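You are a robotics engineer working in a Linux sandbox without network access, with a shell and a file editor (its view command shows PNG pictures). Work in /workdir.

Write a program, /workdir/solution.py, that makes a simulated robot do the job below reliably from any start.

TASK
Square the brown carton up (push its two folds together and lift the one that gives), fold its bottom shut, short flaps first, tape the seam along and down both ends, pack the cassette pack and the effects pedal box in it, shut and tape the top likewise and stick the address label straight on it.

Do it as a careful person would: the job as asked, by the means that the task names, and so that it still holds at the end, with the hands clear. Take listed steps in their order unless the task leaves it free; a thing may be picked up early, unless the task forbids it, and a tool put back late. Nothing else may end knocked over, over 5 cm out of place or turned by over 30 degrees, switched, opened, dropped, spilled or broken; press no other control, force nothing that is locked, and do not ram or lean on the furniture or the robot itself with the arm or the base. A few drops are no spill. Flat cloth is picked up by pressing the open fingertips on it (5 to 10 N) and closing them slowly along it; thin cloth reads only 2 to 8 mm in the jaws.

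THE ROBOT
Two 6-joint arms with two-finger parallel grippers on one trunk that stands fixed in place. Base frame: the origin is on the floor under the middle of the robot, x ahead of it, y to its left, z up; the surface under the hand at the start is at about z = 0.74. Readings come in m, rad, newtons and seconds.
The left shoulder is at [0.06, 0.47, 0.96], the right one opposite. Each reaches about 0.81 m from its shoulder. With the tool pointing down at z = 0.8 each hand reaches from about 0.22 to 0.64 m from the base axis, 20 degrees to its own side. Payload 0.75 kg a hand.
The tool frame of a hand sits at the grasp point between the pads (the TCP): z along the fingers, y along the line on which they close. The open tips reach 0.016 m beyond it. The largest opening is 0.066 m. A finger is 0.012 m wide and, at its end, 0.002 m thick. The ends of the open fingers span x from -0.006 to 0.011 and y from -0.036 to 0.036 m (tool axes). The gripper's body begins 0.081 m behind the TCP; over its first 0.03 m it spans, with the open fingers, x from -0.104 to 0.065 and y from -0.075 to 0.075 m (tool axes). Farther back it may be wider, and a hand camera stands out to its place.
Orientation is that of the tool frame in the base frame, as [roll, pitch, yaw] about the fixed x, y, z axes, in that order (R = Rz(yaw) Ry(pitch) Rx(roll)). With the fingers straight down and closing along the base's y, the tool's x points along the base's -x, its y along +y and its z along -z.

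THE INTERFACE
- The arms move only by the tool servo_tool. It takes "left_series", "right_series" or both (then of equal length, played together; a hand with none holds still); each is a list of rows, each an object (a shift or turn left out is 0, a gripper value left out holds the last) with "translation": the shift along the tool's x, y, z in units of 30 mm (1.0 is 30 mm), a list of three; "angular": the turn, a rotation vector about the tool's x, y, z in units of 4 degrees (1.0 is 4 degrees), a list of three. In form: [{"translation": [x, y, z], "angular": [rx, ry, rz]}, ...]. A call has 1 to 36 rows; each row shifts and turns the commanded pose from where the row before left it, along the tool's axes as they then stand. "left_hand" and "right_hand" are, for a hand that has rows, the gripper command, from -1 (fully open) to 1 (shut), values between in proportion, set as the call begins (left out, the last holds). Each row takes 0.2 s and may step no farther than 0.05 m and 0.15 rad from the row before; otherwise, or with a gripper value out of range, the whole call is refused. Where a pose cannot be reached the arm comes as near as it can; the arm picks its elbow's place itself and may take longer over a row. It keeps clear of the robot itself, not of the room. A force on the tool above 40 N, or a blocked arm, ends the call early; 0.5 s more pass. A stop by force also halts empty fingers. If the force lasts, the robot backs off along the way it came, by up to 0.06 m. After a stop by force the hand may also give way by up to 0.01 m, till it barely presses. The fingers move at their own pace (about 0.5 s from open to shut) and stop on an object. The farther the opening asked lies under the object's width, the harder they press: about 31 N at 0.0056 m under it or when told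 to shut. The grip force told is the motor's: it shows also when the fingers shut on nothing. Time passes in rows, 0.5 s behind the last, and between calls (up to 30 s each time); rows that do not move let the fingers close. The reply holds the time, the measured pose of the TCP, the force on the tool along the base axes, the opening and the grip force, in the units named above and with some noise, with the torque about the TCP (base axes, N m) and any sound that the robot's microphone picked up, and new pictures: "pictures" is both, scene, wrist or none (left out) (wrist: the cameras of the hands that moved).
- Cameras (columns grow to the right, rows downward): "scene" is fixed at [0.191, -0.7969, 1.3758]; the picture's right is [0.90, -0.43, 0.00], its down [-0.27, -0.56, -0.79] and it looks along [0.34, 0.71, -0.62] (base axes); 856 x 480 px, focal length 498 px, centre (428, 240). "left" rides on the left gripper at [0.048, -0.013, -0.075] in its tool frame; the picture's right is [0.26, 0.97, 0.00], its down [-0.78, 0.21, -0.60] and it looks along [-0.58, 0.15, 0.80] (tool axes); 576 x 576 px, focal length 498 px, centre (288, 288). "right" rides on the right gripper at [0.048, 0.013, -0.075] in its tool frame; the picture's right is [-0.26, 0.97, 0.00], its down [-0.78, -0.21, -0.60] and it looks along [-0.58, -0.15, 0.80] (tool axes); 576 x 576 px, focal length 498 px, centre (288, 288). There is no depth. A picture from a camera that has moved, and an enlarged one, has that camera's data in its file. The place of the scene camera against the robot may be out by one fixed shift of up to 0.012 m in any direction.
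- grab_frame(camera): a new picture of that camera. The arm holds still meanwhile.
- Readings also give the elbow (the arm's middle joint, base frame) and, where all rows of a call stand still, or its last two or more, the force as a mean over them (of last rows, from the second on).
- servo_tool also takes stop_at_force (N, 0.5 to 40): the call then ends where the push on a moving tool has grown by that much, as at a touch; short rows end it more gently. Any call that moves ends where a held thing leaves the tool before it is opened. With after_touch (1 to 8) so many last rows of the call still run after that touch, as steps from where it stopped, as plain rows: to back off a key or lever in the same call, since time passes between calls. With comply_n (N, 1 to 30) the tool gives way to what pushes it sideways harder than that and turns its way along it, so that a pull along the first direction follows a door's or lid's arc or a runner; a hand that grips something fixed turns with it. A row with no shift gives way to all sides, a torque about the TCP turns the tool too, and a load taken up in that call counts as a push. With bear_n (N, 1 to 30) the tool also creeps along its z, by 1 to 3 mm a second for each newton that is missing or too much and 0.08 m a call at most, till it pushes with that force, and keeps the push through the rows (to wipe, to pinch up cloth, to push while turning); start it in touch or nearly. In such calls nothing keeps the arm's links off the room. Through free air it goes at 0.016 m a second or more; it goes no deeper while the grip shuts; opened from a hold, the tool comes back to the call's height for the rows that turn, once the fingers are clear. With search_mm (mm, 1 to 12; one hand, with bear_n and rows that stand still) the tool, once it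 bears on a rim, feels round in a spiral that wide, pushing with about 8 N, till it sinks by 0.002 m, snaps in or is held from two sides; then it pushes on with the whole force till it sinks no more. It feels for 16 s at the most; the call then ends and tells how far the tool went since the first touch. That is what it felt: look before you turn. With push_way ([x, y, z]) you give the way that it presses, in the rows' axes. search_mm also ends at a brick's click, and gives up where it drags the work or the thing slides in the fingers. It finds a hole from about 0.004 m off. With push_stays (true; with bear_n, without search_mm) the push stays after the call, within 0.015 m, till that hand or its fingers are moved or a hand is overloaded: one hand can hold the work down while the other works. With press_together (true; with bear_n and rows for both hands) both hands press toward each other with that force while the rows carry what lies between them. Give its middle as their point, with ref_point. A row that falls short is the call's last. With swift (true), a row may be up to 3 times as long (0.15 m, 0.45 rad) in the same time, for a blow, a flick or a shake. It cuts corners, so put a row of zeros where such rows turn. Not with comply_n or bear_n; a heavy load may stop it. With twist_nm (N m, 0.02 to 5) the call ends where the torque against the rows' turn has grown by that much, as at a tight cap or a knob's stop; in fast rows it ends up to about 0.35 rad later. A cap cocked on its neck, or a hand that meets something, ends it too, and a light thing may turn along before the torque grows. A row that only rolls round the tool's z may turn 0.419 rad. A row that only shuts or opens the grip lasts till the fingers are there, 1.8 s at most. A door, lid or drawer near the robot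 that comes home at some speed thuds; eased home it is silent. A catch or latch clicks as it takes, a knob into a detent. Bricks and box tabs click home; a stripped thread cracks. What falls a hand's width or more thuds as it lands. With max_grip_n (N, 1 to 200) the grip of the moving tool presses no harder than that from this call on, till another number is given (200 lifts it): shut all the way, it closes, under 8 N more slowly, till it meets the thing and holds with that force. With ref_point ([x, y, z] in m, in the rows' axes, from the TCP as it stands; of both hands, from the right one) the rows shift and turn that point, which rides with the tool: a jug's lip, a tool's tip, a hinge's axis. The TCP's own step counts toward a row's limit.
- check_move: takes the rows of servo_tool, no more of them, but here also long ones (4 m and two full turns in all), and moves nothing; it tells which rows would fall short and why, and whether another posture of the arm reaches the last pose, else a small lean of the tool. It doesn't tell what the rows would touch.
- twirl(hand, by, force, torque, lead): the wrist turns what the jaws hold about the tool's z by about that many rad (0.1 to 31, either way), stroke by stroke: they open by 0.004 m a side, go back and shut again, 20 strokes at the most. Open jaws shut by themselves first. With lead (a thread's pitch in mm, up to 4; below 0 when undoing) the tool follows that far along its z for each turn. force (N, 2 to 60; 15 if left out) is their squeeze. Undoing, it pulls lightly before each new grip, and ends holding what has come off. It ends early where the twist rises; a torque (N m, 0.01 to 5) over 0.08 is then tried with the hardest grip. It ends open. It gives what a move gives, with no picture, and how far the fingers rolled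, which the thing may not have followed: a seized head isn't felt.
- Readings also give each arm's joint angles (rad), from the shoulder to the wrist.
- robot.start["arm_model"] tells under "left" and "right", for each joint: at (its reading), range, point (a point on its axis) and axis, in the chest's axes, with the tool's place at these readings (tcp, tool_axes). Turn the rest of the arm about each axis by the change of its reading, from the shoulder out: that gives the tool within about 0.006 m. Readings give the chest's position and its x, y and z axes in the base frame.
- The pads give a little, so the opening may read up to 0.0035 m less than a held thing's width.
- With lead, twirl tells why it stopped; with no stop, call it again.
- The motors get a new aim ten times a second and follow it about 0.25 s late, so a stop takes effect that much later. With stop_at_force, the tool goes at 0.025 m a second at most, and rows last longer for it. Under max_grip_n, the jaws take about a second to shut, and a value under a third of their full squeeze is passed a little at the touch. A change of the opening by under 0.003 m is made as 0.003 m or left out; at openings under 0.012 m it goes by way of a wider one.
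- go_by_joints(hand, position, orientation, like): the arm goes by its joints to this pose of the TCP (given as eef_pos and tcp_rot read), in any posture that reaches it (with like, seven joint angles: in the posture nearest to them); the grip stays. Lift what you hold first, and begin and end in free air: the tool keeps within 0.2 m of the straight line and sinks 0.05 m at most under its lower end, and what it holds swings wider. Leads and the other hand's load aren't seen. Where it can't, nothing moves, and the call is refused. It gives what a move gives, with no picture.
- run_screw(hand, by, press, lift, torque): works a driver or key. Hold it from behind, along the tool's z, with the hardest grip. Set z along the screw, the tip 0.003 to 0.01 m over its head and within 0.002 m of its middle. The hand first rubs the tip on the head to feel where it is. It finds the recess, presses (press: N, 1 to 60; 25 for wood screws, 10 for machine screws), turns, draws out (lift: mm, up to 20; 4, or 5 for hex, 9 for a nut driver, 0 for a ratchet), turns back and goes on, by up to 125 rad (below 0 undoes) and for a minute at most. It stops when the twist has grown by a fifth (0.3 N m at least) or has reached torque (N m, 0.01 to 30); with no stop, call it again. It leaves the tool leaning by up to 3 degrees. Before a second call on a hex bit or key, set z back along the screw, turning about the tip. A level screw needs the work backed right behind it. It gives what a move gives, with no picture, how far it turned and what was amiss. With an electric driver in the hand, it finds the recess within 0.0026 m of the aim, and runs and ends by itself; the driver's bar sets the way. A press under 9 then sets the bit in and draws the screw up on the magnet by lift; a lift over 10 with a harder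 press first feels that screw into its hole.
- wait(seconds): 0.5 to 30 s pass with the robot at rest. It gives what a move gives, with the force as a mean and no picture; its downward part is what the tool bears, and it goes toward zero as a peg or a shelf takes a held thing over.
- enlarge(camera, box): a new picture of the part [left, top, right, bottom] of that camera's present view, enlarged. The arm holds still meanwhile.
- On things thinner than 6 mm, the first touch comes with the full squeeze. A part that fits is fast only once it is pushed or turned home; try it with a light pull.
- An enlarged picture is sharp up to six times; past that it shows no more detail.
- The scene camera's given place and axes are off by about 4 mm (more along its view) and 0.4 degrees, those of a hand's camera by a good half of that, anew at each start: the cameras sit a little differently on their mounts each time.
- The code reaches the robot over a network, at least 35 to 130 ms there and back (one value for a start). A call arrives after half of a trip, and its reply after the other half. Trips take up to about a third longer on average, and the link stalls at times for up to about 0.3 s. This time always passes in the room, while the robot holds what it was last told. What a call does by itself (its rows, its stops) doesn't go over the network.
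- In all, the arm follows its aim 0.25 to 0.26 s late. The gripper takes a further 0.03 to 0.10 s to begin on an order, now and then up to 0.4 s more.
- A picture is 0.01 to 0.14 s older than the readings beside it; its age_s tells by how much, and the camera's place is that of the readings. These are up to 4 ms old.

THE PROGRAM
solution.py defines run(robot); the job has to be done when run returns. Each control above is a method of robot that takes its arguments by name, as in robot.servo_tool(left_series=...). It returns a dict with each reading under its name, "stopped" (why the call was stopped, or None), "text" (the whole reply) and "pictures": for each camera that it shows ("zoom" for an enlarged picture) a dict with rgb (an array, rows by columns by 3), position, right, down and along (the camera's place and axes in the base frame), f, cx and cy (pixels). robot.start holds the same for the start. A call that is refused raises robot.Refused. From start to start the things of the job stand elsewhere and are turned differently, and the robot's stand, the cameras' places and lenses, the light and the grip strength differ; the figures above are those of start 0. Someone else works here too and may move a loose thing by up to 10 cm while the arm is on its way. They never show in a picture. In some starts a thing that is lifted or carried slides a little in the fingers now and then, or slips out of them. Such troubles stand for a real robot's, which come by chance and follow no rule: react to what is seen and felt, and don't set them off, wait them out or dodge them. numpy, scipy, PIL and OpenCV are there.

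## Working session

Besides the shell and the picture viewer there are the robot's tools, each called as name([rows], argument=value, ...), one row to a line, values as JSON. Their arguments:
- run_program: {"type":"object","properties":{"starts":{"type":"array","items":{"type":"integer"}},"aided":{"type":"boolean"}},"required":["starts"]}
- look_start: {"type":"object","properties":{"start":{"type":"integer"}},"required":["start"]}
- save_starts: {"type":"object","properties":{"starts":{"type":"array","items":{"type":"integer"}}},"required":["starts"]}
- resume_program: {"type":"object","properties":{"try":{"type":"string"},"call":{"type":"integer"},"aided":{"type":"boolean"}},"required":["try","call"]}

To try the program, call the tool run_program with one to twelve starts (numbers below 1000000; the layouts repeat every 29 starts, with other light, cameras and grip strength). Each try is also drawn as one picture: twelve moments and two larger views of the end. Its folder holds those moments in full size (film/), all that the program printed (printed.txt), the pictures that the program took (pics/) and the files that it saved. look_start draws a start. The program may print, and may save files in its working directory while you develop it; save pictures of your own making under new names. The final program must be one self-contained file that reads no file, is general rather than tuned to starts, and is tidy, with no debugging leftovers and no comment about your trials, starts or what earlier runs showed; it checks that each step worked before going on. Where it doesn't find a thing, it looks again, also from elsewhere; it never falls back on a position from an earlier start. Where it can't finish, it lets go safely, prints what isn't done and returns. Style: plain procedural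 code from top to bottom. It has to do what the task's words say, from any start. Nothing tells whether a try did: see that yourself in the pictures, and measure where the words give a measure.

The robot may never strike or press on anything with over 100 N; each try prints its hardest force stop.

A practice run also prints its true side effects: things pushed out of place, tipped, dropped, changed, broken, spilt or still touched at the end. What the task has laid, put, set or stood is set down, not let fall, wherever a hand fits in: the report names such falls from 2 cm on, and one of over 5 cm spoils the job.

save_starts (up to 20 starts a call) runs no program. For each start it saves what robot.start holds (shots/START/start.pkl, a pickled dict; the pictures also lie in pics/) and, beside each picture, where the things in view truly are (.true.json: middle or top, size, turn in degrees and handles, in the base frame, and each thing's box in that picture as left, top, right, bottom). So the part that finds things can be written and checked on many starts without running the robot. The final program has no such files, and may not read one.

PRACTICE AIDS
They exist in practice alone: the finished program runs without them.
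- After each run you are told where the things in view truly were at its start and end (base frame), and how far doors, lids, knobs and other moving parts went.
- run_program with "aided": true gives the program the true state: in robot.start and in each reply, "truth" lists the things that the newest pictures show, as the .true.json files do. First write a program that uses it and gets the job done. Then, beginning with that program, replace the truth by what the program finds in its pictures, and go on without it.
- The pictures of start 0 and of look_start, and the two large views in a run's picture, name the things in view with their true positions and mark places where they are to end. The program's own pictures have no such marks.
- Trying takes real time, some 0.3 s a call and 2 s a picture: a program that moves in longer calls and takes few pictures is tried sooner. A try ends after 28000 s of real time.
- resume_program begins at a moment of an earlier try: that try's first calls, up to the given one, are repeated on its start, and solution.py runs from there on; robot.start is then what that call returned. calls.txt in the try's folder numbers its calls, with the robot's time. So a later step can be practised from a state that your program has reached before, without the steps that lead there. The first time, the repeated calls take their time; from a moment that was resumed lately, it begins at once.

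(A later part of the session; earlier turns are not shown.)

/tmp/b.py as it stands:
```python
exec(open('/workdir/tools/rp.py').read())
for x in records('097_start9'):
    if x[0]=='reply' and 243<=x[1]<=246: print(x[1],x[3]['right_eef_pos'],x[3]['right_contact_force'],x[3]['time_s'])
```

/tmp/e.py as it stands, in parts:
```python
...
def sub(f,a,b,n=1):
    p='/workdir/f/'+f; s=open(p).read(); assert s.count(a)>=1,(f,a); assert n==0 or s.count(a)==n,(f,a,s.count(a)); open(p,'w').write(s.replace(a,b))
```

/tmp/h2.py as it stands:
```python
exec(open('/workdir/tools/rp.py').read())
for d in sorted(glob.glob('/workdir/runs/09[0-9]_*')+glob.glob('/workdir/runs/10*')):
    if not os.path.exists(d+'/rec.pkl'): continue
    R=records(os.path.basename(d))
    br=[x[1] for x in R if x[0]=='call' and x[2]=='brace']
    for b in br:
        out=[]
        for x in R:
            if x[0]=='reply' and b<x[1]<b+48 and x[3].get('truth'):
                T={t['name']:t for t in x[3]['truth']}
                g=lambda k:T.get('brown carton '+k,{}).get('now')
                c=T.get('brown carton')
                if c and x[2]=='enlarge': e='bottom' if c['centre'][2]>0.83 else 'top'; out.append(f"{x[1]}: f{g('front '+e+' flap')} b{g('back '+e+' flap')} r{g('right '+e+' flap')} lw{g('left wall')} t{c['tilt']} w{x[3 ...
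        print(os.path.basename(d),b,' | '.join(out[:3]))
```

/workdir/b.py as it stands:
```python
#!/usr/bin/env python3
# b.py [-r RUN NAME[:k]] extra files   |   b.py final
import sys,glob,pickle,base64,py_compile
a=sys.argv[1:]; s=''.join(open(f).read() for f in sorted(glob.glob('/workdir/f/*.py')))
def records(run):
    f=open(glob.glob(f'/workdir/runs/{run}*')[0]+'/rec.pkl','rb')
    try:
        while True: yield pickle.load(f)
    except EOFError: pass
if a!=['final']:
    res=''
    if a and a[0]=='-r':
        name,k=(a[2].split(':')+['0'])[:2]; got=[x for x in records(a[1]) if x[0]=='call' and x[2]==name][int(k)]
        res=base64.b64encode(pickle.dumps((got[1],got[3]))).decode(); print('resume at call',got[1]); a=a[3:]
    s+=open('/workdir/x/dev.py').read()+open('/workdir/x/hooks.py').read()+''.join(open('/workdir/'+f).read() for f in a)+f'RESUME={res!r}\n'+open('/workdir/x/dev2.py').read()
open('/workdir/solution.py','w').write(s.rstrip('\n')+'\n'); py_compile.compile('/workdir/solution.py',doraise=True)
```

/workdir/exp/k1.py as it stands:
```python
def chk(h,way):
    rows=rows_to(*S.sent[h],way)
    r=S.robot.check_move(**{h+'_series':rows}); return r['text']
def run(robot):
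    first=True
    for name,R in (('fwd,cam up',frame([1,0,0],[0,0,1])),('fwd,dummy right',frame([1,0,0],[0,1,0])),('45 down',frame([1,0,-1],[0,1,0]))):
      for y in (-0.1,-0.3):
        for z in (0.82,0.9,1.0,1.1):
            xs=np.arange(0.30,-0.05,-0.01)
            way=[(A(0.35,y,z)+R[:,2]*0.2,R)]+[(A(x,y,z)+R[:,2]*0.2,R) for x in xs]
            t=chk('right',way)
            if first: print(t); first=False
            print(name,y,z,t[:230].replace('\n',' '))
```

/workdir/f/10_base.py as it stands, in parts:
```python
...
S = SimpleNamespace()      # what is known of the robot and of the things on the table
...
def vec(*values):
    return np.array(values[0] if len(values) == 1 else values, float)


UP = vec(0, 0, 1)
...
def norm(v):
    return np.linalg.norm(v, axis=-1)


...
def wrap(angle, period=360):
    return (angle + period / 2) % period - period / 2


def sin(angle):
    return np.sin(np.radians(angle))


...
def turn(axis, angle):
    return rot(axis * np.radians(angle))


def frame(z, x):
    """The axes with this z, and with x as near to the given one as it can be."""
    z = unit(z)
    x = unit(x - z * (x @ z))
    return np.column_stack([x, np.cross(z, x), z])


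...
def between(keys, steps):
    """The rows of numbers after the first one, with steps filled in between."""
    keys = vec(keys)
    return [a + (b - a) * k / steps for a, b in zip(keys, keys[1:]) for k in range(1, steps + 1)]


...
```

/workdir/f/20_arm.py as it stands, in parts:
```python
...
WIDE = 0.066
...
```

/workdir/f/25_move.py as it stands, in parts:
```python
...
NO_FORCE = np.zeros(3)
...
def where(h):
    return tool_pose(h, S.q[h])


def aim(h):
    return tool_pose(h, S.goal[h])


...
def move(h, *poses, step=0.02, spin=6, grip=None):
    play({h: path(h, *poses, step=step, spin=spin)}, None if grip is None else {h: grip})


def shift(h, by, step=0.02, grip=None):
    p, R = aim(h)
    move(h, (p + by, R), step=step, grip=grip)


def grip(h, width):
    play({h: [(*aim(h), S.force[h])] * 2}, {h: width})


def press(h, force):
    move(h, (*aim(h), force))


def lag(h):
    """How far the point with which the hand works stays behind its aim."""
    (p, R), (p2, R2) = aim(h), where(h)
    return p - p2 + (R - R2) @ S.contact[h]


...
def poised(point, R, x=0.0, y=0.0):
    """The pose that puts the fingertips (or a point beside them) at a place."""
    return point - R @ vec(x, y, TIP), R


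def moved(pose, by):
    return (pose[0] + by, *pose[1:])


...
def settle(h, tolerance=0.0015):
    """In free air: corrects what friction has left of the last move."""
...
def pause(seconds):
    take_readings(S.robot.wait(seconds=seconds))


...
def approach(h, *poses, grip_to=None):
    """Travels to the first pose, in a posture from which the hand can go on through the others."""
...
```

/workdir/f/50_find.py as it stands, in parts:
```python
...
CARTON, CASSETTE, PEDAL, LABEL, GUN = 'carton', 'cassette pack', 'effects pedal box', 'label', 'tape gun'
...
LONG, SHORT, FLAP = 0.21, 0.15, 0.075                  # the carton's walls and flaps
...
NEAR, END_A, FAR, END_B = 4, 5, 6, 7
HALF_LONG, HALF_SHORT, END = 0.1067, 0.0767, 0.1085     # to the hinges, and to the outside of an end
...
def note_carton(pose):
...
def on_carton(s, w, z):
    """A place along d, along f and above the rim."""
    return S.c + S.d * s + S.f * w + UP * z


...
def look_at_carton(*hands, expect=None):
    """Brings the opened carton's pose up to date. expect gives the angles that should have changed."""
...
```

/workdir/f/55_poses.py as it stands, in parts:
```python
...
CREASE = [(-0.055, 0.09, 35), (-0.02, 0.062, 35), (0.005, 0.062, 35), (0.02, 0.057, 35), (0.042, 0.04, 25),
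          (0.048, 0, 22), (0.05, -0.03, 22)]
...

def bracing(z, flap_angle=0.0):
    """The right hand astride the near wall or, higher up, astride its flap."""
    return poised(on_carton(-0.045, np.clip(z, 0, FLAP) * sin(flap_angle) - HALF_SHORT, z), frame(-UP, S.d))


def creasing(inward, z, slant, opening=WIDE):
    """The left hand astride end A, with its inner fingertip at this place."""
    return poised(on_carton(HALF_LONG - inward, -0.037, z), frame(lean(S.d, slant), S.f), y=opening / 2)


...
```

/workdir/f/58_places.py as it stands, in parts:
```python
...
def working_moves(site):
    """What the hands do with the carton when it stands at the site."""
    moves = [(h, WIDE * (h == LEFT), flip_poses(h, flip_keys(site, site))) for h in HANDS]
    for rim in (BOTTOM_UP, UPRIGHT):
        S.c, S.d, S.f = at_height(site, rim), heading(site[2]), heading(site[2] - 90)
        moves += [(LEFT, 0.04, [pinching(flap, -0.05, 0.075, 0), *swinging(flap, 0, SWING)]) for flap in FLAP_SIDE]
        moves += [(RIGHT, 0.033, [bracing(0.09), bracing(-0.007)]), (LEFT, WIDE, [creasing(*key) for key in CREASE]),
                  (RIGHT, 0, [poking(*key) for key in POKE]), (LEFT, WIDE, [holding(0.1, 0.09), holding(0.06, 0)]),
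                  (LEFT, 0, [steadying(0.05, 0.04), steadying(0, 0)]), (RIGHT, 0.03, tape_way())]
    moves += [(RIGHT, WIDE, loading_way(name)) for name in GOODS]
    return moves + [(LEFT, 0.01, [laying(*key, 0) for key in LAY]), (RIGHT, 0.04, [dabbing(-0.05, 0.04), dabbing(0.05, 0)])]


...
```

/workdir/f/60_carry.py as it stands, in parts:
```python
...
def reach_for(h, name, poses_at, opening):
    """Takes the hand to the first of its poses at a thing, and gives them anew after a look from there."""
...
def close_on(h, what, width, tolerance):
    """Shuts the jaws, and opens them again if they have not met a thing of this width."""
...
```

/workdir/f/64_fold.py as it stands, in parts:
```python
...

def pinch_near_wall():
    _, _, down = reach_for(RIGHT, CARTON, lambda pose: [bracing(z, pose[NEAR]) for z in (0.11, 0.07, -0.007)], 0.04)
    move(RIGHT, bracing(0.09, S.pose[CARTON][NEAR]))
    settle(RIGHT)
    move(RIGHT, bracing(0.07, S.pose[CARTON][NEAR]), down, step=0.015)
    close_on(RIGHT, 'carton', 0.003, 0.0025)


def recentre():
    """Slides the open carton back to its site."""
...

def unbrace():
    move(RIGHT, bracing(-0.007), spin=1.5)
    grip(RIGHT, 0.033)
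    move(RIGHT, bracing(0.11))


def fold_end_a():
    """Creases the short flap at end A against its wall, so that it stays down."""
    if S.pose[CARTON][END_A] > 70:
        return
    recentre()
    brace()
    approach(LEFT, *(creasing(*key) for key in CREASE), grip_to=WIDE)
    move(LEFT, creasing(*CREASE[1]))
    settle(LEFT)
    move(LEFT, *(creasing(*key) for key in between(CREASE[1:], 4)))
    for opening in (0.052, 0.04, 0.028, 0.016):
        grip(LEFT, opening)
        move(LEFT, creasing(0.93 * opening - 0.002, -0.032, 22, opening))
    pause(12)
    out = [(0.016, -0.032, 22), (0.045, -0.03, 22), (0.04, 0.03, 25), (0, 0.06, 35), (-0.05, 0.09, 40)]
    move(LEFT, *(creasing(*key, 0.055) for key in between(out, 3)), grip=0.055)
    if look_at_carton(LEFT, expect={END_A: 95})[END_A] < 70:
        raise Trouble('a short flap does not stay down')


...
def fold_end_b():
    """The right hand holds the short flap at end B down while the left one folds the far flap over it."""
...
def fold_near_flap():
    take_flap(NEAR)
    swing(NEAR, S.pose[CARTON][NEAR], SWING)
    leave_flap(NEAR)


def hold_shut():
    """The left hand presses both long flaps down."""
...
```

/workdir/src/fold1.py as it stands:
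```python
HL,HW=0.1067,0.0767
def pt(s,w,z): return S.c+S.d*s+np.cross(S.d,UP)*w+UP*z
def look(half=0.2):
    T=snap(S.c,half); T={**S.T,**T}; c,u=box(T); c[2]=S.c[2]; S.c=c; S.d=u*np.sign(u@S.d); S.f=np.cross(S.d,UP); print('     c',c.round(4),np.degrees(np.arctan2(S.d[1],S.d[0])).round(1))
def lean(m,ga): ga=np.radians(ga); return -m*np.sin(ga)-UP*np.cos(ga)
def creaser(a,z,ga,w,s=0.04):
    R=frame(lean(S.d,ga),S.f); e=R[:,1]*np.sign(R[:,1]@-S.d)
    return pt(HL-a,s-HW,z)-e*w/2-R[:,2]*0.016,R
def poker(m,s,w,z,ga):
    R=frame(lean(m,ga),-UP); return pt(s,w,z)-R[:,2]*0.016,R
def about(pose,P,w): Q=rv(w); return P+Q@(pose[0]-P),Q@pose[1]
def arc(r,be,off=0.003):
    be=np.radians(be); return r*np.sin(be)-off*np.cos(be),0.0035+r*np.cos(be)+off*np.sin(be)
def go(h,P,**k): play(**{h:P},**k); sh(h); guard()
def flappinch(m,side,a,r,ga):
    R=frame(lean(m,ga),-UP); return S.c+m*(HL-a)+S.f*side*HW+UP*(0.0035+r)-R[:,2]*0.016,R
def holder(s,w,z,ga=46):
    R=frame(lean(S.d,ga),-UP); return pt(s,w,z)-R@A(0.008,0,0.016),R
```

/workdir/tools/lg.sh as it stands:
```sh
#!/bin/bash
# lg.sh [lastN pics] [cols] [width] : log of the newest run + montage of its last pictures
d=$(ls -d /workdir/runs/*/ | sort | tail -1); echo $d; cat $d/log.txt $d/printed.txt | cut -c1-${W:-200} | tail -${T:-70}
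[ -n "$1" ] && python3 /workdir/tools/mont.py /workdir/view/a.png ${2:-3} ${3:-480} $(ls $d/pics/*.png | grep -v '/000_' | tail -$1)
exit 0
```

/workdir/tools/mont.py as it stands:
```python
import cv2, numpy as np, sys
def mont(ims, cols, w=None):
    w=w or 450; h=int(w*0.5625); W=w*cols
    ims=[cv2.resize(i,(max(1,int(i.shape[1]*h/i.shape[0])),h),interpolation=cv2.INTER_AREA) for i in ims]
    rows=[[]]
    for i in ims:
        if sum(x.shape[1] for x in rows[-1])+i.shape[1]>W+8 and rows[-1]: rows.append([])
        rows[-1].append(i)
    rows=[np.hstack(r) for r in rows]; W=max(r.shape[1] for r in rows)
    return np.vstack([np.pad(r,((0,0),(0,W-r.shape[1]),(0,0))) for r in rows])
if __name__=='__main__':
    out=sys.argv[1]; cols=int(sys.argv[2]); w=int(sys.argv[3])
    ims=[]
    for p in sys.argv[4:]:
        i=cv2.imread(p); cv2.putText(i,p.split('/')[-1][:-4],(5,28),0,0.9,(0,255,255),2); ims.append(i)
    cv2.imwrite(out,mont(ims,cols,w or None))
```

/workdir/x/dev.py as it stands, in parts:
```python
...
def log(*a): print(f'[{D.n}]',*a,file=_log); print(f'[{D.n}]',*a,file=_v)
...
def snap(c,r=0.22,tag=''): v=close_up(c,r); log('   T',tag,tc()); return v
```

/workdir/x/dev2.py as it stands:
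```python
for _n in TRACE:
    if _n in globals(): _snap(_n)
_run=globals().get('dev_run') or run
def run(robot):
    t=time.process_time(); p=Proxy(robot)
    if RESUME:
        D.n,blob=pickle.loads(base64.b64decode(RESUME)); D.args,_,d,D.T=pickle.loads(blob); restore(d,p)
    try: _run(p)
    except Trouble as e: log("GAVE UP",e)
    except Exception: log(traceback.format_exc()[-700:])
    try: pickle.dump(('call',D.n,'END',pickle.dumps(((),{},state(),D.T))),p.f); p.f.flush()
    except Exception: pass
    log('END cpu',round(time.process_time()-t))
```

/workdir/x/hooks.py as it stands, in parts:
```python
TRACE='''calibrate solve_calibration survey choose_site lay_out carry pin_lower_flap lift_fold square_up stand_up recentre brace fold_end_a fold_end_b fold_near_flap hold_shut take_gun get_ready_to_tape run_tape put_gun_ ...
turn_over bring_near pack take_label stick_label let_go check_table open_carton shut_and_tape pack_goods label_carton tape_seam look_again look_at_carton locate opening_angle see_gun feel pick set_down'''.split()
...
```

```bash
cd /workdir && sed -i "s/ w{x\[3\]\['right_width'\]} F{x\[3\]\['right_gripper_force'\]}//" /tmp/h2.py && python3 /tmp/h2.py; grep -lE "def (brace|hold_wall|clamp)" runs/0[4-9]*/solution.py | tr '\n' ' ' | cut -c1-600; ls; grep -n -A14 "def brace" $(grep -l "def brace" runs/09[0-6]*/solution.py | tail -1)
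```

```text
097_start9 226 230: f-0.0 b0.0 r-0.0 lw89.3 t90 | 262: fNone b0.0 rNone lw87.4 t90 | 267: f-0.0 b0.0 r72.6 lw87.4 t90
097_start9 262 267: f-0.0 b0.0 r72.6 lw87.4 t90 | 297: fNone b0.1 rNone lw87.4 t90 | 302: f-0.0 b0.1 r77.4 lw87.4 t90
097_start9 311 315: f-0.0 b0.1 r77.4 lw87.4 t90 | 346: fNone b0.1 rNone lw87.4 t90 | 351: f-0.0 b0.1 r78.8 lw87.4 t90
097_start9 346 351: f-0.0 b0.1 r78.8 lw87.4 t90
099_start9 226 230: f-0.0 b0.0 r-0.0 lw88.9 t90 | 252: f-0.0 b0.0 r102.0 lw89.0 t89 | 259: f-0.0 b0.0 r102.0 lw88.9 t89
100_start9 226 230: f-0.0 b0.0 r-0.0 lw88.9 t90 | 255: f-0.0 b0.0 r101.0 lw88.7 t90 | 260: f-0.0 b0.0 r101.0 lw88.7 t90
104_start9 522 527: f0.4 b-1.0 r-0.0 lw87.7 t90 | 552: f0.4 b-1.0 r99.1 lw87.7 t90 | 557: f0.4 b-1.0 r99.1 lw87.7 t90
105_start9 415 420: f0.4 b0.9 r-0.0 lw87.7 t90 | 445: f1.4 b0.9 r98.3 lw87.7 t90 | 450: f1.4 b0.9 r98.3 lw87.7 t90
106_start16 195 199: f-0.0 b0.0 r-0.0 lw88.3 t90 | 225: f-0.0 b0.0 r101.0 lw88.7 t90 | 230: f-0.0 b0.0 r101.0 lw88.7 t90
106_start20 245 249: f0.0 b-0.8 r0.0 lw88.6 t90 | 277: f0.0 b-0.4 r101.6 lw89.9 t90 | 282: f0.0 b-0.4 r101.6 lw89.9 t90
106_start20 590 594: f1.2 b0.6 r-0.0 lw89.7 t90 | 629: f1.2 b0.6 rNone lw89.7 t90 | 633: f1.2 b0.6 r-0.6 lw89.7 t90
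106_start20 629 633: f1.2 b0.6 r-0.6 lw89.7 t90 | 656: f1.2 b0.6 r63.1 lw89.7 t90
107_start42 269 273: f0.0 b0.0 r-0.0 lw89.0 t90 | 302: f0.0 b0.0 r100.2 lw89.4 t90 | 307: f0.0 b0.0 r100.2 lw89.4 t90
107_start45 206 210: f-0.0 b0.0 r-0.0 lw87.3 t90 | 235: f-0.0 b-0.1 r144.1 lw85.6 t89 | 240: f-0.0 b-0.1 r143.1 lw85.8 t89
107_start49 242 246: f0.0 b0.0 r-0.0 lw89.0 t90 | 287: fNone bNone rNone lw84.4 t19
108_start49 242 246: f0.0 b0.0 r-0.0 lw89.6 t90 | 259: f0.0 b4.5 r-0.0 lw89.1 t90 | 262: f0.0 b4.4 r2.3 lw85.8 t90
runs/040_start9/solution.py runs/041_start9/solution.py runs/042_start9/solution.py runs/043_start9/solution.py runs/044_start9/solution.py runs/045_start9/solution.py runs/046_start9/solution.py runs/047_start9/solution.py runs/048_start9/solution.py runs/049_start9/solution.py runs/052_start9/solution.py runs/053_start9/solution.py runs/054_start9/solution.py runs/055_start9/solution.py runs/056_start9/solution.py runs/057_start9/solution.py runs/058_start9/solution.py runs/059_start9/solution.py runs/078_start9/solution.py runs/079_start9/solution.py runs/080_start9/solution.py runs/081_sta
__pycache__
b.py
bak
exp
f
mk.sh
pics
runs
shots
solution.py
src
start0
tools
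view
x
```

```bash
cd /workdir && grep -h -A16 "def brace" src/*.py | head -60; for r in 100_start9 106_start16 106_start20 107_start42 107_start45 107_start49; do echo $r; grep -E -B2 ' brace [0-9]+ r' runs/$r/verbose.txt | head -3 | cut -c1-150; done
```

```text
100_start9
[233]     pinch_near_wall 1932 r [ 0.423 -0.221  0.922] lag [ 0.2  1.  -0.1] F [0. 0. 0.] [2. 1. 2.] w 39.6
[234]     close_on 1678 r [ 0.423 -0.221  0.92 ] lag [0.4 1.2 1.5] F [0. 0. 0.] [-2. -2.  2.] w 2.6
[235]     brace 1956 r [ 0.424 -0.219  0.92 ] lag [1.  1.  1.6] F [  0.   0. -10.] [-5. -5.  3.] w 3.1
106_start16
[202]     pinch_near_wall 2022 r [ 0.41  -0.231  0.922] lag [ 0.2  2.4 -0.3] F [0. 0. 0.] [-2. -0.  1.] w 39.5
[203]     close_on 1758 r [ 0.41  -0.231  0.921] lag [-0.1  2.5  1.3] F [0. 0. 0.] [2. 1. 6.] w 2.8
[204]     brace 2046 r [ 0.412 -0.229  0.921] lag [1.  2.2 1.4] F [  0.   0. -10.] [-5. -5.  4.] w 3.1
106_start20
[253]     pinch_near_wall 2022 r [ 0.418 -0.216  0.924] lag [ 0.6 -0.9 -1.7] F [0. 0. 0.] [1. 0. 2.] w 39.5
[254]     close_on 1758 r [ 0.418 -0.216  0.923] lag [ 0.5 -1.3 -0.9] F [0. 0. 0.] [ 2. -0.  8.] w 2.5
[255]     brace 2046 r [ 0.42  -0.215  0.923] lag [ 1.2 -0.3 -0.8] F [  0.   0. -10.] [-6. -4.  5.] w 2.9
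107_start42
[278]     pinch_near_wall 2102 r [ 0.416 -0.229  0.922] lag [-1.1  0.1  0.1] F [0. 0. 0.] [-0. -1.  2.] w 39.8
[279]     close_on 1848 r [ 0.416 -0.229  0.921] lag [-0.9  0.1  0.9] F [0. 0. 0.] [1. 2. 7.] w 2.3
[280]     brace 2126 r [ 0.417 -0.229  0.921] lag [0.4 1.5 1. ] F [  0.   0. -10.] [-5. -4.  4.] w 3.1
107_start45
[213]     pinch_near_wall 2102 r [ 0.408 -0.231  0.921] lag [ 0.5 -0.1  1.3] F [0. 0. 0.] [1. 1. 2.] w 39.5
[214]     close_on 1848 r [ 0.408 -0.231  0.92 ] lag [0.8 0.5 2.5] F [0. 0. 0.] [-3. -1.  1.] w 2.5
[215]     brace 2126 r [ 0.411 -0.23   0.92 ] lag [0.1 1.1 1.7] F [  0.   0. -10.] [-4. -3.  3.] w 3.0
107_start49
[249]     pinch_near_wall 2102 r [ 0.418 -0.231  0.922] lag [-1.4 -0.7  0.3] F [0. 0. 0.] [0. 0. 2.] w 39.5
[250]     close_on 1848 r [ 0.418 -0.231  0.921] lag [-1.3 -0.3  1.1] F [0. 0. 0.] [-1. -2.  5.] w 2.6
[251]     brace 2126 r [ 0.419 -0.23   0.921] lag [0.  0.7 0.8] F [  0.   0. -10.] [-6. -2.  5.] w 3.1
```

```bash
cd /workdir && ls src exp | tr '\n' ' ' | cut -c1-900; echo; for r in $(ls -d runs/0[4-9]*); do h=$(grep -A14 -E "def (brace|hold_wall)" $r/solution.py | md5sum); echo $h $r; done | uniq -w32 | awk '{print $3}' | tr '\n' ' '; grep -n -i -E "4\.5|preload|tilt" src/*.py | head -20
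```

```text
exp: b1.py b2.py b3.py b4.py c1.py c2.py cal1.py e1.py e2.py e3.py e4.py f1.py f10.py f11.py f12.py f13.py f14.py f2.py f3.py f4.py f5.py f6.py f7.py f8.py f9.py fl1.py fl2.py fl3.py fl4.py g1.py g2.py id1.py id2.py id3.py k1.py l1.py p1.py r1.py s1.py s2.py s3.py t1.py t10.py t11.py t12.py t13.py t14.py t2.py t3.py t4.py t5.py t6.py t7.py t8.py t9.py u1.py u2.py u3.py  src: base0.py clamp0.py clamp1.py dev1.py fold0.py fold1.py gbj.py gun0.py kin.py log.py mot0.py mot1.py mot2.py off9.py tape0.py 

runs/040_start9 runs/097_start20 src/gbj.py:6:    T=truth(zoom(P,half)); t=T.get('address label'); print('   label',t and (t['centre'],t['yaw'],t['tilt'],t['foot_top_z'],t['size']))
src/gun0.py:7:        return np.r_[(c+R@HANDLE-h)/0.001,(np.degrees(np.arccos(np.clip(R[2,2],-1,1)))-g['tilt'])/0.7,np.degrees(wrap(np.arctan2(u[1],u[0])-np.radians(g['yaw'])))*np.hypot(u[0],u[1])/0.7,x/0.3]
src/mot0.py:56:        if n in T: t=T[n]; s+=f"{n} {t['centre']} yaw {t['yaw']} tilt {t['tilt']} | "
src/mot1.py:83:        if n in T: t=T[n]; s+=f"{n} {t['centre']} yaw {t['yaw']} tilt {t['tilt']} | "
```

```bash
cd /workdir && grep -A8 "def brace" runs/040_start9/solution.py | cut -c1-220; grep -n -B3 -A8 "brace" exp/f1[34].py | cut -c1-220 | head -60; grep -n -A12 "def hold_wall\|def wall_hold\|def anchor" src/*.py exp/*.py | head -40 | cut -c1-220
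```

```text
(no output)
```

```bash
cd /workdir && grep -n -E "^def " src/fold1.py | cut -c1-120; grep -n -i "right" src/fold1.py | cut -c1-260 | head -20; grep -n -i "'right'" exp/f1[0-4].py exp/k1.py exp/u[123].py | cut -c1-240 | head -30
```

```text
2:def pt(s,w,z): return S.c+S.d*s+np.cross(S.d,UP)*w+UP*z
3:def look(half=0.2):
5:def lean(m,ga): ga=np.radians(ga); return -m*np.sin(ga)-UP*np.cos(ga)
6:def creaser(a,z,ga,w,s=0.04):
9:def poker(m,s,w,z,ga):
11:def about(pose,P,w): Q=rv(w); return P+Q@(pose[0]-P),Q@pose[1]
12:def arc(r,be,off=0.003):
14:def go(h,P,**k): play(**{h:P},**k); sh(h); guard()
15:def flappinch(m,side,a,r,ga):
17:def holder(s,w,z,ga=46):
exp/f10.py:3:    mv('right',strad(c,-d,n,0.033,0.045,-0.012,0,50),step=0.004); mv('right',S.cmd['right'][0],grip=1); shb(); snap(c)
exp/f10.py:12:    mv('right',S.cmd['right'][0],grip=0.6); p,R=S.cmd['right']; mv('right',p-R[:,2]*0.1); snap(c)
exp/f10.py:14:    mv('right',p-R[:,2]*0.1+n*0.08,grip=1); mv('right',g(0.075,-45),g(0.062,-12)); settle('right')
exp/f10.py:15:    go('right',[g(0.062,b) for b in range(-10,50,5)])
exp/f10.py:16:    go('right',[g(0.062,b) for b in range(50,104,5)])
exp/f12.py:8:    p,R=S.cmd['right']; mv('right',(p+UP*0.01-S.f*0.005,rv(np.cross(UP,S.f)*-0.08)@R),step=0.004); mv('right',S.cmd['right'][0],grip=0); mv('right',S.cmd['right'][0]+UP*0.11)
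exp/f12.py:11:    jmv('right',*f(-0.05,0.11),grip=1); mv('right',f(-0.02,0.062)); settle('right')
exp/f12.py:12:    go('right',[f(*k) for k in keys([(-0.02,0.062),(0.005,0.062),(0.025,0.057),(0.045,0.038)],4)]); snap(S.c)
exp/f12.py:13:    go('right',[f(*k) for k in keys([(0.045,0.038),(0.055,0.01),(0.055,-0.015,)],4)]); look(); S.ang=dict(near=0)
exp/f13.py:4:    go('right',[f(*k) for k in keys([(0.055,-0.015),(0.05,0.005),(0.03,0.02),(-0.005,0.04)],3)])
exp/f13.py:5:    mv('right',poker(unit(-S.d-0.6*S.f),-HL-0.025,-0.04,0.06,55),flappinch(-S.d,-1,-0.015,0.06,58),grip=opening(0.04)); settle('right')
exp/f13.py:6:    mv('right',flappinch(-S.d,-1,0.035,0.045,60),step=0.01); mv('right',S.cmd['right'][0],grip=1); mv('right',S.cmd['right'][0]-UP*0.005); sh('right'); look()
exp/f13.py:7:    P0=S.cmd['right']
exp/f13.py:8:    go('right',[about(P0,pt(0,-HW,0.0035-0.005),S.d*np.radians(b)) for b in range(5,61,5)]); look(); print(np.degrees(S.q['right']).round())
exp/f13.py:14:    p,R=S.cmd['right']; mv('right',p+UP*0.005,grip=opening(0.012)); mv('right',p+UP*0.005-R[:,2]*0.06,step=0.012); look()
exp/f13.py:16:    mv('right',S.cmd['right'][0]+A(-0.05,-0.05,0.08)); look()
exp/f13.py:19:    jmv('right',p+UP*0.12,R,grip=opening(0.05)); print(np.degrees(S.q['right']).round())
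exp/f13.py:20:    mv('right',p+UP*0.04,step=0.015); settle('right'); mv('right',p,step=0.01); settle('right'); mv('right',p,p,p,grip=1); sh('right'); print(np.degrees(S.q['right']).round())
exp/f13.py:22:    mv('right',p+UP*0.1,p+UP*0.2,step=0.01); sh('right'); gunsee(0.2); print(np.degrees(S.q['right']).round())
exp/f13.py:24:    jmv('right',*gpose(pt(-0.17,0,0.03),S.d,80)); gunsee(0.2); print(np.degrees(S.q['right']).round()); pic('right'); pic('left')
exp/f14.py:12:    p,R=S.cmd['right']; mv('right',(p+UP*0.01-S.f*0.005,rv(np.cross(UP,S.f)*-0.08)@R),step=0.004); mv('right',S.cmd['right'][0],grip=0); mv('right',S.cmd['right'][0]+UP*0.11)
exp/f14.py:15:    jmv('right',*f(-0.05,0.11),grip=1); mv('right',f(-0.02,0.062)); settle('right')
exp/f14.py:16:    go('right',[f(*k) for k in keys([(-0.02,0.062),(0.005,0.062),(0.025,0.057),(0.045,0.038),(0.055,0.01),(0.055,-0.01)],4)]); look(); S.ang=dict(near=0)
exp/f14.py:18:    go('right',[f(*k) for k in keys([(0.055,-0.01),(0.05,0.005),(0.03,0.02),(-0.005,0.04)],3)]); mv('right',S.cmd['right'][0]+A(0,-0.08,0.03),S.cmd['right'][0]+A(-0.1,-0.15,0.05))
exp/f14.py:26:    jmv('right',p+UP*0.12,R,grip=opening(0.05),flip=0)
exp/f14.py:27:    mv('right',p+UP*0.04,step=0.015); settle('right'); mv('right',p,step=0.01); settle('right'); mv('right',p,p,p,grip=1); sh('right')
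exp/f14.py:29:    mv('right',p+UP*0.1,p+UP*0.2,step=0.01); gunsee(0.2)
exp/f14.py:31:    jmv('right',*gpose(pt(-0.17,0,0.03),S.d,80),flip=0); gunsee(0.2); print(np.degrees(S.q['right']).round()); pic('right'); pic('left')
exp/k1.py:11:            t=chk('right',way)
exp/u1.py:10:    look(); S.ang=dict(A=0,B=0,near=0,far=0); sync('right'); sync('left'); S.robot.servo_tool(right_series=[{}],max_grip_n=200); S.robot.servo_tool(left_series=[{}],max_grip_n=200)
```

```bash
cd /workdir && cat > x/a.py <<'EOF'
TILT=0.0
def brace():
    pinch_near_wall()
    p, R = aim(RIGHT)
    move(RIGHT, (p + S.f * 0.003*TILT/4.5, turn(S.d, TILT) @ R, -UP * 10), spin=1.5)
def dev_run(robot):
    recentre(); brace(); snap(on_carton(0,0,0),0.2,'braced')
    approach(LEFT, *(creasing(*key) for key in CREASE), grip_to=WIDE)
    move(LEFT, creasing(*CREASE[1]))
    settle(LEFT)
    keys=between(CREASE[1:], 4)
    for k in range(0,20,4):
        move(LEFT, *(creasing(*key) for key in keys[k:k+4]))
        snap(on_carton(0.05,-0.03,0.0),0.17,str(keys[k+3])); log(lag(LEFT)*1000,S.reply['left_contact_force'],where(RIGHT)[0])
    for opening in (0.052, 0.04, 0.028, 0.016):
        grip(LEFT, opening)
        move(LEFT, creasing(0.93 * opening - 0.002, -0.032, 22, opening))
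    pause(12); snap(on_carton(0.05,-0.03,0.0),0.17,'creased')
    out = [(0.016, -0.032, 22), (0.045, -0.03, 22), (0.04, 0.03, 25), (0, 0.06, 35), (-0.05, 0.09, 40)]
    keys=between(out,3)
    for k in range(0,12,3):
        move(LEFT, *(creasing(*key, 0.055) for key in keys[k:k+3]), grip=0.055)
        snap(on_carton(0.05,-0.03,0.0),0.17,str(keys[k+2])); log(lag(LEFT)*1000,S.reply['left_contact_force'],where(RIGHT)[0])
    look_at_carton(LEFT, expect={END_A: 95})
    fold_end_b(); fold_near_flap(); hold_shut()
EOF
./b.py -r 107_start49 fold_end_a x/a.py
```

```text
resume at call 242
```

resume_program(try="107_start49", call=242, aided=true)

```text
start 49: the program ran to its end; ended at 475 s after 49 calls; force stops 0; side effects: post carton back is still touched; picture: runs/109_start49/film.png
truly, at the start (base frame, m): brown carton middle [0.41, -0.121, 0.742], turned -75.0 degrees; cassette pack middle [0.416, 0.067, 0.775], turned -4.0 degrees; brown carton inside top [0.367, -0.132, 0.818], turned -75.0 degrees; effects pedal box middle [0.381, 0.193, 0.764], turned 47.0 degrees; address label middle [0.56, 0.03, 0.815], turned -85.0 degrees; brown carton left bottom flap middle [0.32, -0.114, 0.748], turned to 0.0 degrees (shut 90.0, open 0.0); brown carton front bottom flap middle [0.324, -0.144, 0.742], turned to 0.0 degrees (shut 90.0, open 0.0); brown carton left wall middle [0.402, -0.092, 0.748], turned to 2.0 degrees (shut 90.0, open 0.0); label feeder middle [0.586, 0.033, 0.777], turned -85.0 degrees; brown carton left top flap middle [0.485, -0.07, 0.748], turned to 0.0 degrees (shut 90.0, open 0.0); brown carton back bottom flap middle [0.363, -0.289, 0.751], turned to 0.0 degrees (shut 90.0, open 0.0); brown carton back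 wall middle [0.449, -0.266, 0.751], turned to 178.0 degrees (shut 90.0, open 0.0); brown carton front top flap middle [0.496, -0.098, 0.742], turned to 0.0 degrees (shut 90.0, open 0.0); brown carton back top flap middle [0.535, -0.243, 0.751], turned to 0.0 degrees (shut 90.0, open 0.0)
truly, at the end (base frame, m): brown carton middle [0.542, -0.176, 0.866], turned 125.0 degrees; cassette pack middle [0.48, 0.144, 0.775], turned 37.0 degrees; brown carton inside top [0.479, -0.22, 0.911], turned 125.0 degrees; effects pedal box middle [0.381, 0.193, 0.764], turned 47.0 degrees; address label middle [0.56, 0.03, 0.815], turned -85.0 degrees; brown carton back bottom flap middle [0.389, -0.195, 0.955], turned to -1.5 degrees (shut 90.0, open 0.0); brown carton back wall middle [0.389, -0.195, 0.866], turned to 118.8 degrees (shut 90.0, open 0.0); brown carton left bottom flap middle [0.526, -0.273, 0.951], turned to 0.2 degrees (shut 90.0, open 0.0); brown carton left wall middle [0.526, -0.274, 0.866], turned to 61.2 degrees (shut 90.0, open 0.0); brown carton right bottom flap middle [0.405, -0.099, 0.951], turned to 1.4 degrees (shut 90.0, open 0.0); brown carton front bottom flap middle [0.541, -0.177, 0.955], turned to 0.5 degrees (shut 90.0, open 0.0); brown carton right wall middle [0.405, -0.098, 0.866], turned to 61.2 degrees (shut 90.0, open 0.0); brown carton back top flap middle [0.389, -0.195, 0.778], turned to -0.1 degrees (shut 90.0, open 0.0); brown carton left top flap middle [0.526, -0.274, 0.782], turned to 0.0 degrees (shut 90.0, open 0.0); brown carton right top flap middle [0.405, -0.098, 0.782], turned to -0.0 degrees (shut 90.0, open 0.0); brown carton front top flap middle [0.541, -0.177, 0.778], turned to 0.8 degrees (shut 90.0, open 0.0)
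truly, parts that move: brown carton left bottom flap turns from 90 (shut) to 0 (open) degrees: 0 at the start, 0 to 0.2 on the way, 0.2 at the end; brown carton front bottom flap turns from 90 (shut) to 0 (open) degrees: 0 at the start, 0 to 0.5 on the way, 0.5 at the end; brown carton left wall turns from 90 (shut) to 0 (open) degrees: 2 at the start, 2 to 89.6 on the way, 61.2 at the end; brown carton left top flap turns from 90 (shut) to 0 (open) degrees: 0 at the start, 0 to 0 on the way, 0 at the end; brown carton back bottom flap turns from 90 (shut) to 0 (open) degrees: 0 at the start, -5.1 to 0 on the way, -1.5 at the end; brown carton back wall turns from 90 (shut) to 0 (open) degrees: 178 at the start, 90.4 to 178 on the way, 118.8 at the end; brown carton front top flap turns from 90 (shut) to 0 (open) degrees: 0 at the start, 0 to 0.9 on the way, 0.8 at the end; brown carton back top flap turns from 90 (shut) to 0 (open) degrees: 0 at the start, -0.6 to 0.1 on the way, -0.1 at the end
```

```bash
cd /workdir; W=200 tools/lg.sh
```

```text
/workdir/runs/109_start49/
[242] > recentre
[242] > brace
[246]       carton [ 0.454 -0.151] [124.  -1.   0.  -1.  -2.   1.] q0.24 err [-1.  3.] 1 z0.866 tilt90 lw90 f0 l0 b0 r0
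[252]    T braced [0.52, -0.11, 0.866] yaw 124.0 tilt 90 bb=0 bt=0 bw=91 fb=0 ft=1 lb=0 lt=0 lw=89 rb=0 rt=0 rw=89
[260]    T [ 0.005  0.062 35.   ] [0.533, -0.135, 0.866] yaw 124.0 tilt 90 bb=0 bt=0 bw=102 fb=0 ft=1 lb=0 lt=0 lw=78 rb=4 rt=0 rw=78
[260] [ 0.59   0.028 -1.958] [-5.2, 7.3, -0.3] [ 0.415 -0.231  0.921]
[262]    T [ 0.02   0.057 35.   ] [0.544, -0.18, 0.867] yaw 124.0 tilt 90 bb=-1 bt=0 bw=119 fb=0 ft=1 lb=0 lt=0 lw=61 rb=6 rt=0 rw=61
[262] [-0.028  0.067 -2.874] [-4.9, 9.2, -1.0] [ 0.415 -0.231  0.921]
[264]    T [ 0.042  0.04  25.   ] [0.539, -0.231, 0.867] yaw 124.0 tilt 90 bb=-4 bt=0 bw=139 fb=0 ft=1 lb=0 lt=0 lw=41 rb=8 rt=0 rw=41
[264] [-2.345 -1.103 -6.283] [-6.5, 11.7, 0.1] [ 0.415 -0.231  0.921]
[266]    T [ 0.048  0.    22.   ] [0.525, -0.264, 0.867] yaw 124.0 tilt 90 bb=-5 bt=0 bw=152 fb=0 ft=1 lb=0 lt=0 lw=28 rb=7 rt=0 rw=28
[266] [-6.724 -1.741 -7.157] [-5.1, 12.0, 0.2] [ 0.414 -0.231  0.921]
[268]    T [ 0.05 -0.03 22.  ] [0.517, -0.277, 0.867] yaw 124.0 tilt 90 bb=-4 bt=0 bw=158 fb=0 ft=1 lb=0 lt=0 lw=22 rb=5 rt=0 rw=22
[268] [-7.709 -1.334 -7.846] [3.2, 0.9, 4.9] [ 0.414 -0.232  0.921]
[278]    T creased [0.536, -0.239, 0.867] yaw 124.0 tilt 90 bb=-2 bt=0 bw=142 fb=0 ft=1 lb=0 lt=0 lw=38 rb=4 rt=0 rw=38
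[280]    T [ 0.045 -0.03  22.   ] [0.522, -0.269, 0.867] yaw 125.0 tilt 90 bb=-3 bt=0 bw=155 fb=0 ft=1 lb=0 lt=0 lw=25 rb=5 rt=0 rw=25
[280] [-3.289 -3.439 -2.865] [-6.3, 13.4, 0.4] [ 0.414 -0.232  0.921]
[282]    T [ 0.04  0.03 25.  ] [0.534, -0.242, 0.867] yaw 125.0 tilt 90 bb=-2 bt=-1 bw=144 fb=0 ft=1 lb=0 lt=0 lw=36 rb=4 rt=0 rw=36
[282] [-4.505 -2.29   1.658] [1.7, 1.2, -2.3] [ 0.414 -0.232  0.921]
[284]    T [ 0.    0.06 35.  ] [0.541, -0.176, 0.867] yaw 125.0 tilt 90 bb=-2 bt=0 bw=119 fb=0 ft=1 lb=0 lt=0 lw=61 rb=1 rt=0 rw=61
[284] [ 0.173  2.203 -2.626] [3.5, -7.1, 0.3] [ 0.414 -0.232  0.921]
[286]    T [-0.05  0.09 40.  ] [0.541, -0.176, 0.867] yaw 125.0 tilt 90 bb=-2 bt=0 bw=119 fb=0 ft=1 lb=0 lt=0 lw=61 rb=1 rt=0 rw=61
[286] [-0.181  1.346 -1.866] [2.9, -6.5, 0.2] [ 0.414 -0.232  0.921]
[291]  TROUBLE the carton was not found ['look_at_carton:1329']
[291] GAVE UP the carton was not found
[291] END cpu 48
```

```bash
cd /workdir && cat > /tmp/ed.py <<'EOF'
exec(open('/workdir/tools/e.py').read())
sub('55_poses.py','''def bracing(z, flap_angle=0.0):
    """The right hand astride the near wall or, higher up, astride its flap."""
    return poised(on_carton(-0.045, np.clip(z, 0, FLAP) * sin(flap_angle) - HALF_SHORT, z), frame(-UP, S.d))
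''','''def astride(wall, z, flap_angle=0.0):
    """The right hand astride the near wall or end B or, higher up, astride its flap."""
    inward = np.clip(z, 0, FLAP) * sin(flap_angle)
    if wall == NEAR:
        return poised(on_carton(-0.045, inward - HALF_SHORT, z), frame(-UP, S.d))
    return poised(on_carton(inward - HALF_LONG, 0.012, z), frame(-UP, -S.f))
''')
sub('58_places.py','''        moves += [(RIGHT, 0.033, [bracing(0.09), bracing(-0.007)]), (LEFT, WIDE, [creasing(*key) for key in CREASE]),
''','''        moves += [(RIGHT, 0.033, [astride(wall, 0.09), astride(wall, -0.007)]) for wall in (NEAR, END_B)]
        moves += [(LEFT, WIDE, [creasing(*key) for key in CREASE]),
''')
s=open('/workdir/f/64_fold.py').read()
a=s.index('def pinch_near_wall('); b=s.index('def fold_end_a(')
s=s[:a]+'''def pinch_wall(wall):
    def poses_at(pose):
        return [astride(wall, z, pose[wall]) for z in (0.11, 0.09, 0.07, -0.007)]

    _, over, *down = reach_for(RIGHT, CARTON, poses_at, 0.04)
    move(RIGHT, over)
    settle(RIGHT)
    move(RIGHT, *down, step=0.015)
    close_on(RIGHT, 'carton', 0.003, 0.0025)


def leave_wall():
    press(RIGHT, NO_FORCE)
    grip(RIGHT, 0.033)
    shift(RIGHT, UP * 0.117, step=0.015)


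def recentre():
    """Slides the open carton back to its site."""
    pose = S.pose[CARTON].copy()
    by = vec(*(S.site - pose[:3])[:2], wrap(S.site[2] - pose[2]))
    if norm(by * vec(1, 1, 0.002)) < 0.012:
        return
    pinch_wall(NEAR)
    note_carton(vec(*S.site, *pose[3:]))
    move(RIGHT, moved(aim(RIGHT), UP * 0.006), astride(NEAR, -0.001), astride(NEAR, -0.007), step=0.005, spin=2)
    leave_wall()
    look_at_carton(RIGHT)


'''+s[b:]
open('/workdir/f/64_fold.py','w').write(s)
sub('64_fold.py','''    """Creases the short flap at end A against its wall, so that it stays down."""''','''    """Creases the short flap at end A against its wall, so that it stays down. The right hand holds end B."""''')
sub('64_fold.py','''    brace()
    approach(LEFT''','''    pinch_wall(END_B)
    press(RIGHT, -UP * 10)
    approach(LEFT''')
sub('64_fold.py','''        unbrace()
''','''        leave_wall()
''')
sub('62_square.py','''    grip(RIGHT, 0.033)
    shift(RIGHT, UP * 0.115, step=0.015)
''','''    leave_wall()
''')
EOF
python3 /tmp/ed.py; sed -i 's/recentre brace fold_end_a/recentre pinch_wall fold_end_a/' x/hooks.py; python3 - <<'EOF'
s=open('/workdir/x/a.py').read()
s=s[s.index('def dev_run'):].replace('brace();','pinch_wall(END_B); press(RIGHT,-UP*10);')
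open('/workdir/x/a.py','w').write(s)
EOF
./b.py -r 107_start49 fold_end_a x/a.py
```

```text
resume at call 242
```

resume_program(try="107_start49", call=242, aided=true)

```text
start 49: the program ran to its end; ended at 566 s after 109 calls; force stops 0; side effects: post carton back bottom is still touched; post carton front bottom is still touched; picture: runs/110_start49/film.png
truly, at the start (base frame, m): brown carton middle [0.41, -0.121, 0.742], turned -75.0 degrees; cassette pack middle [0.416, 0.067, 0.775], turned -4.0 degrees; brown carton inside top [0.367, -0.132, 0.818], turned -75.0 degrees; effects pedal box middle [0.381, 0.193, 0.764], turned 47.0 degrees; address label middle [0.56, 0.03, 0.815], turned -85.0 degrees; brown carton left bottom flap middle [0.32, -0.114, 0.748], turned to 0.0 degrees (shut 90.0, open 0.0); brown carton front bottom flap middle [0.324, -0.144, 0.742], turned to 0.0 degrees (shut 90.0, open 0.0); brown carton left wall middle [0.402, -0.092, 0.748], turned to 2.0 degrees (shut 90.0, open 0.0); label feeder middle [0.586, 0.033, 0.777], turned -85.0 degrees; brown carton left top flap middle [0.485, -0.07, 0.748], turned to 0.0 degrees (shut 90.0, open 0.0); brown carton back bottom flap middle [0.363, -0.289, 0.751], turned to 0.0 degrees (shut 90.0, open 0.0); brown carton back wall middle [0.449, -0.266, 0.751], turned to 178.0 degrees (shut 90.0, open 0.0); brown carton front top flap middle [0.496, -0.098, 0.742], turned to 0.0 degrees (shut 90.0, open 0.0); brown carton back top flap middle [0.535, -0.243, 0.751], turned to 0.0 degrees (shut 90.0, open 0.0)
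truly, at the end (base frame, m): brown carton middle [0.512, -0.108, 0.866], turned 121.0 degrees; cassette pack middle [0.48, 0.144, 0.775], turned 37.0 degrees; brown carton inside top [0.447, -0.148, 0.911], turned 121.0 degrees; effects pedal box middle [0.381, 0.193, 0.764], turned 47.0 degrees; address label middle [0.56, 0.03, 0.815], turned -85.0 degrees; brown carton right bottom flap middle [0.41, -0.088, 0.906], turned to 100.3 degrees (shut 90.0, open 0.0); brown carton front bottom flap middle [0.48, -0.128, 0.917], turned to 90.3 degrees (shut 90.0, open 0.0); brown carton right wall middle [0.39, -0.056, 0.866], turned to 89.0 degrees (shut 90.0, open 0.0); brown carton back bottom flap middle [0.412, -0.166, 0.917], turned to 90.3 degrees (shut 90.0, open 0.0); brown carton back wall middle [0.38, -0.186, 0.866], turned to 91.0 degrees (shut 90.0, open 0.0); brown carton left bottom flap middle [0.482, -0.205, 0.913], turned to 90.0 degrees (shut 90.0, open 0.0); brown carton right top flap middle [0.391, -0.056, 0.782], turned to -0.0 degrees (shut 90.0, open 0.0); brown carton left wall middle [0.502, -0.238, 0.866], turned to 89.0 degrees (shut 90.0, open 0.0); brown carton front top flap middle [0.512, -0.108, 0.778], turned to 0.5 degrees (shut 90.0, open 0.0); brown carton back top flap middle [0.381, -0.185, 0.778], turned to 2.0 degrees (shut 90.0, open 0.0); brown carton left top flap middle [0.502, -0.238, 0.782], turned to 0.0 degrees (shut 90.0, open 0.0)
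truly, parts that move: brown carton left bottom flap turns from 90 (shut) to 0 (open) degrees: 0 at the start, 0 to 112.3 on the way, 90 at the end; brown carton front bottom flap turns from 90 (shut) to 0 (open) degrees: 0 at the start, -0.2 to 90.3 on the way, 90.3 at the end; brown carton left wall turns from 90 (shut) to 0 (open) degrees: 2 at the start, 2 to 91.4 on the way, 89 at the end; brown carton left top flap turns from 90 (shut) to 0 (open) degrees: 0 at the start, 0 to 0 on the way, 0 at the end; brown carton back bottom flap turns from 90 (shut) to 0 (open) degrees: 0 at the start, 0 to 90.3 on the way, 90.3 at the end; brown carton back wall turns from 90 (shut) to 0 (open) degrees: 178 at the start, 88.6 to 178 on the way, 91 at the end; brown carton front top flap turns from 90 (shut) to 0 (open) degrees: 0 at the start, -0.5 to 0.9 on the way, 0.5 at the end; brown carton back top flap turns from 90 (shut) to 0 (open) degrees: 0 at the start, -0.3 to 2 on the way, 2 at the end
```

```bash
cd /workdir; W=200 tools/lg.sh
```

```text
/workdir/runs/110_start49/
[242] > recentre
[242] > pinch_wall 7
[247]       carton [ 0.451 -0.149] [124.  -1.   1.   1.  -1.   0.] q0.22 err [-4.  4.] 1 z0.866 tilt90 lw90 f0 l0 b0 r0
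[253]    T braced [0.518, -0.109, 0.866] yaw 123.0 tilt 90 bb=0 bt=0 bw=90 fb=0 ft=0 lb=0 lt=0 lw=90 rb=0 rw=90
[260]    T [ 0.005  0.062 35.   ] [0.518, -0.11, 0.867] yaw 123.0 tilt 90 bb=0 bt=0 bw=90 fb=0 ft=0 lb=0 lt=0 lw=90 rb=7 rt=0 rw=90
[260] [ 0.123 -1.273 -0.535] [-5.8, 7.8, -0.5] [ 0.52  -0.233  0.922]
[262]    T [ 0.02   0.057 35.   ] [0.518, -0.111, 0.868] yaw 123.0 tilt 90 bb=0 bt=0 bw=90 fb=0 ft=0 lb=0 lt=0 lw=90 rb=20 rt=0 rw=90
[262] [ 0.942 -0.946 -2.025] [-5.6, 10.2, -0.1] [ 0.521 -0.235  0.921]
[264]    T [ 0.042  0.04  25.   ] [0.518, -0.112, 0.868] yaw 124.0 tilt 90 bb=0 bt=0 bw=91 fb=0 ft=0 lb=0 lt=0 lw=89 rb=46 rt=0 rw=89
[264] [ 0.993  0.207 -4.67 ] [-6.6, 11.0, 0.3] [ 0.521 -0.235  0.921]
[266]    T [ 0.048  0.    22.   ] [0.517, -0.11, 0.866] yaw 124.0 tilt 90 bb=0 bt=0 bw=91 fb=0 ft=0 lb=0 lt=0 lw=89 rb=82 rt=0 rw=89
[266] [ -0.611   2.334 -10.023] [-4.2, 8.0, 2.1] [ 0.52  -0.233  0.921]
[268]    T [ 0.05 -0.03 22.  ] [0.517, -0.11, 0.866] yaw 124.0 tilt 90 bb=0 bt=0 bw=91 fb=0 ft=0 lb=0 lt=0 lw=89 rb=115 rt=0 rw=89
[268] [-0.634  2.392 -7.909] [1.5, -2.1, 4.7] [ 0.52  -0.233  0.921]
[271]   !! servo_tool stopped in row 1 (left hand): the held thing left the tool; the comman
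[274]   !! servo_tool stopped in row 2 (left hand): the held thing left the tool; the comman
[280]    T creased [0.518, -0.112, 0.866] yaw 123.0 tilt 90 bb=0 bt=0 bw=91 fb=0 ft=0 lb=0 lt=0 lw=89 rb=165 rt=0 rw=89
[282]    T [ 0.045 -0.03  22.   ] [0.518, -0.112, 0.866] yaw 123.0 tilt 90 bb=0 bt=0 bw=91 fb=0 ft=0 lb=0 lt=0 lw=89 rb=129 rt=0 rw=89
[282] [0.94  0.361 2.843] [-5.7, 8.9, 0.8] [ 0.52  -0.234  0.921]
[284]    T [ 0.04  0.03 25.  ] [0.518, -0.112, 0.866] yaw 123.0 tilt 90 bb=0 bt=0 bw=91 fb=0 ft=0 lb=0 lt=0 lw=89 rb=101 rt=0 rw=89
[284] [0.035 0.327 2.294] [1.6, -3.4, -2.1] [ 0.52  -0.234  0.921]
[286]    T [ 0.    0.06 35.  ] [0.518, -0.112, 0.866] yaw 123.0 tilt 90 bb=0 bt=1 bw=91 fb=0 ft=0 lb=0 lt=0 lw=89 rb=100 rt=0 rw=89
[286] [-0.264  0.906  4.205] [5.1, -8.1, 0.9] [ 0.52  -0.234  0.921]
[288]    T [-0.05  0.09 40.  ] [0.518, -0.112, 0.866] yaw 123.0 tilt 90 bb=0 bt=1 bw=91 fb=0 ft=0 lb=0 lt=0 lw=89 rb=100 rt=0 rw=89
[288] [-0.378  1.619  5.056] [3.6, -5.9, 0.9] [ 0.52  -0.234  0.921]
[290]       carton [ 0.453 -0.151] [123.  -1.  -1.  99.  -0.  -1.] q0.28 err [-1.  3.] 0 z0.866 tilt90 lw89 f0 l0 b0 r100
[290] > fold_end_b
[295]       carton [ 0.452 -0.151] [123.  -1.  -0.  98.   1.  -1.] q0.28 err [-0.  2.] -0 z0.866 tilt90 lw89 f0 l0 b0 r100
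[323]       carton [ 0.446 -0.145] [122.  -1.  -0.  95.  44.  85.] q0.31 err [-1.  4.] 0 z0.866 tilt90 lw89 f41 l87 b0 r100
[323] > fold_near_flap
[327]       carton [ 0.445 -0.146] [121.  -1.   0.  94.  40.  88.] q0.26 err [-2.  2.] -1 z0.866 tilt90 lw89 f41 l87 b0 r100
[340]       carton [ 0.448 -0.144] [121.  -1.  43.  98.  41.  88.] q0.27 err [-1.  3.] 0 z0.866 tilt90 lw89 f40 l87 b42 r100
[340] > hold_shut
[346]       carton [ 0.448 -0.144] [121.  -1.  44.  98.  41.  87.] q0.31 err [-1.  3.] 0 z0.866 tilt90 lw89 f40 l87 b42 r100
[351]       carton [ 0.446 -0.145] [121.  -1.  87.  98.  94.  89.] q0.28 err [-1.  3.] 0 z0.866 tilt90 lw89 f90 l90 b90 r100
[351] END cpu 26
```

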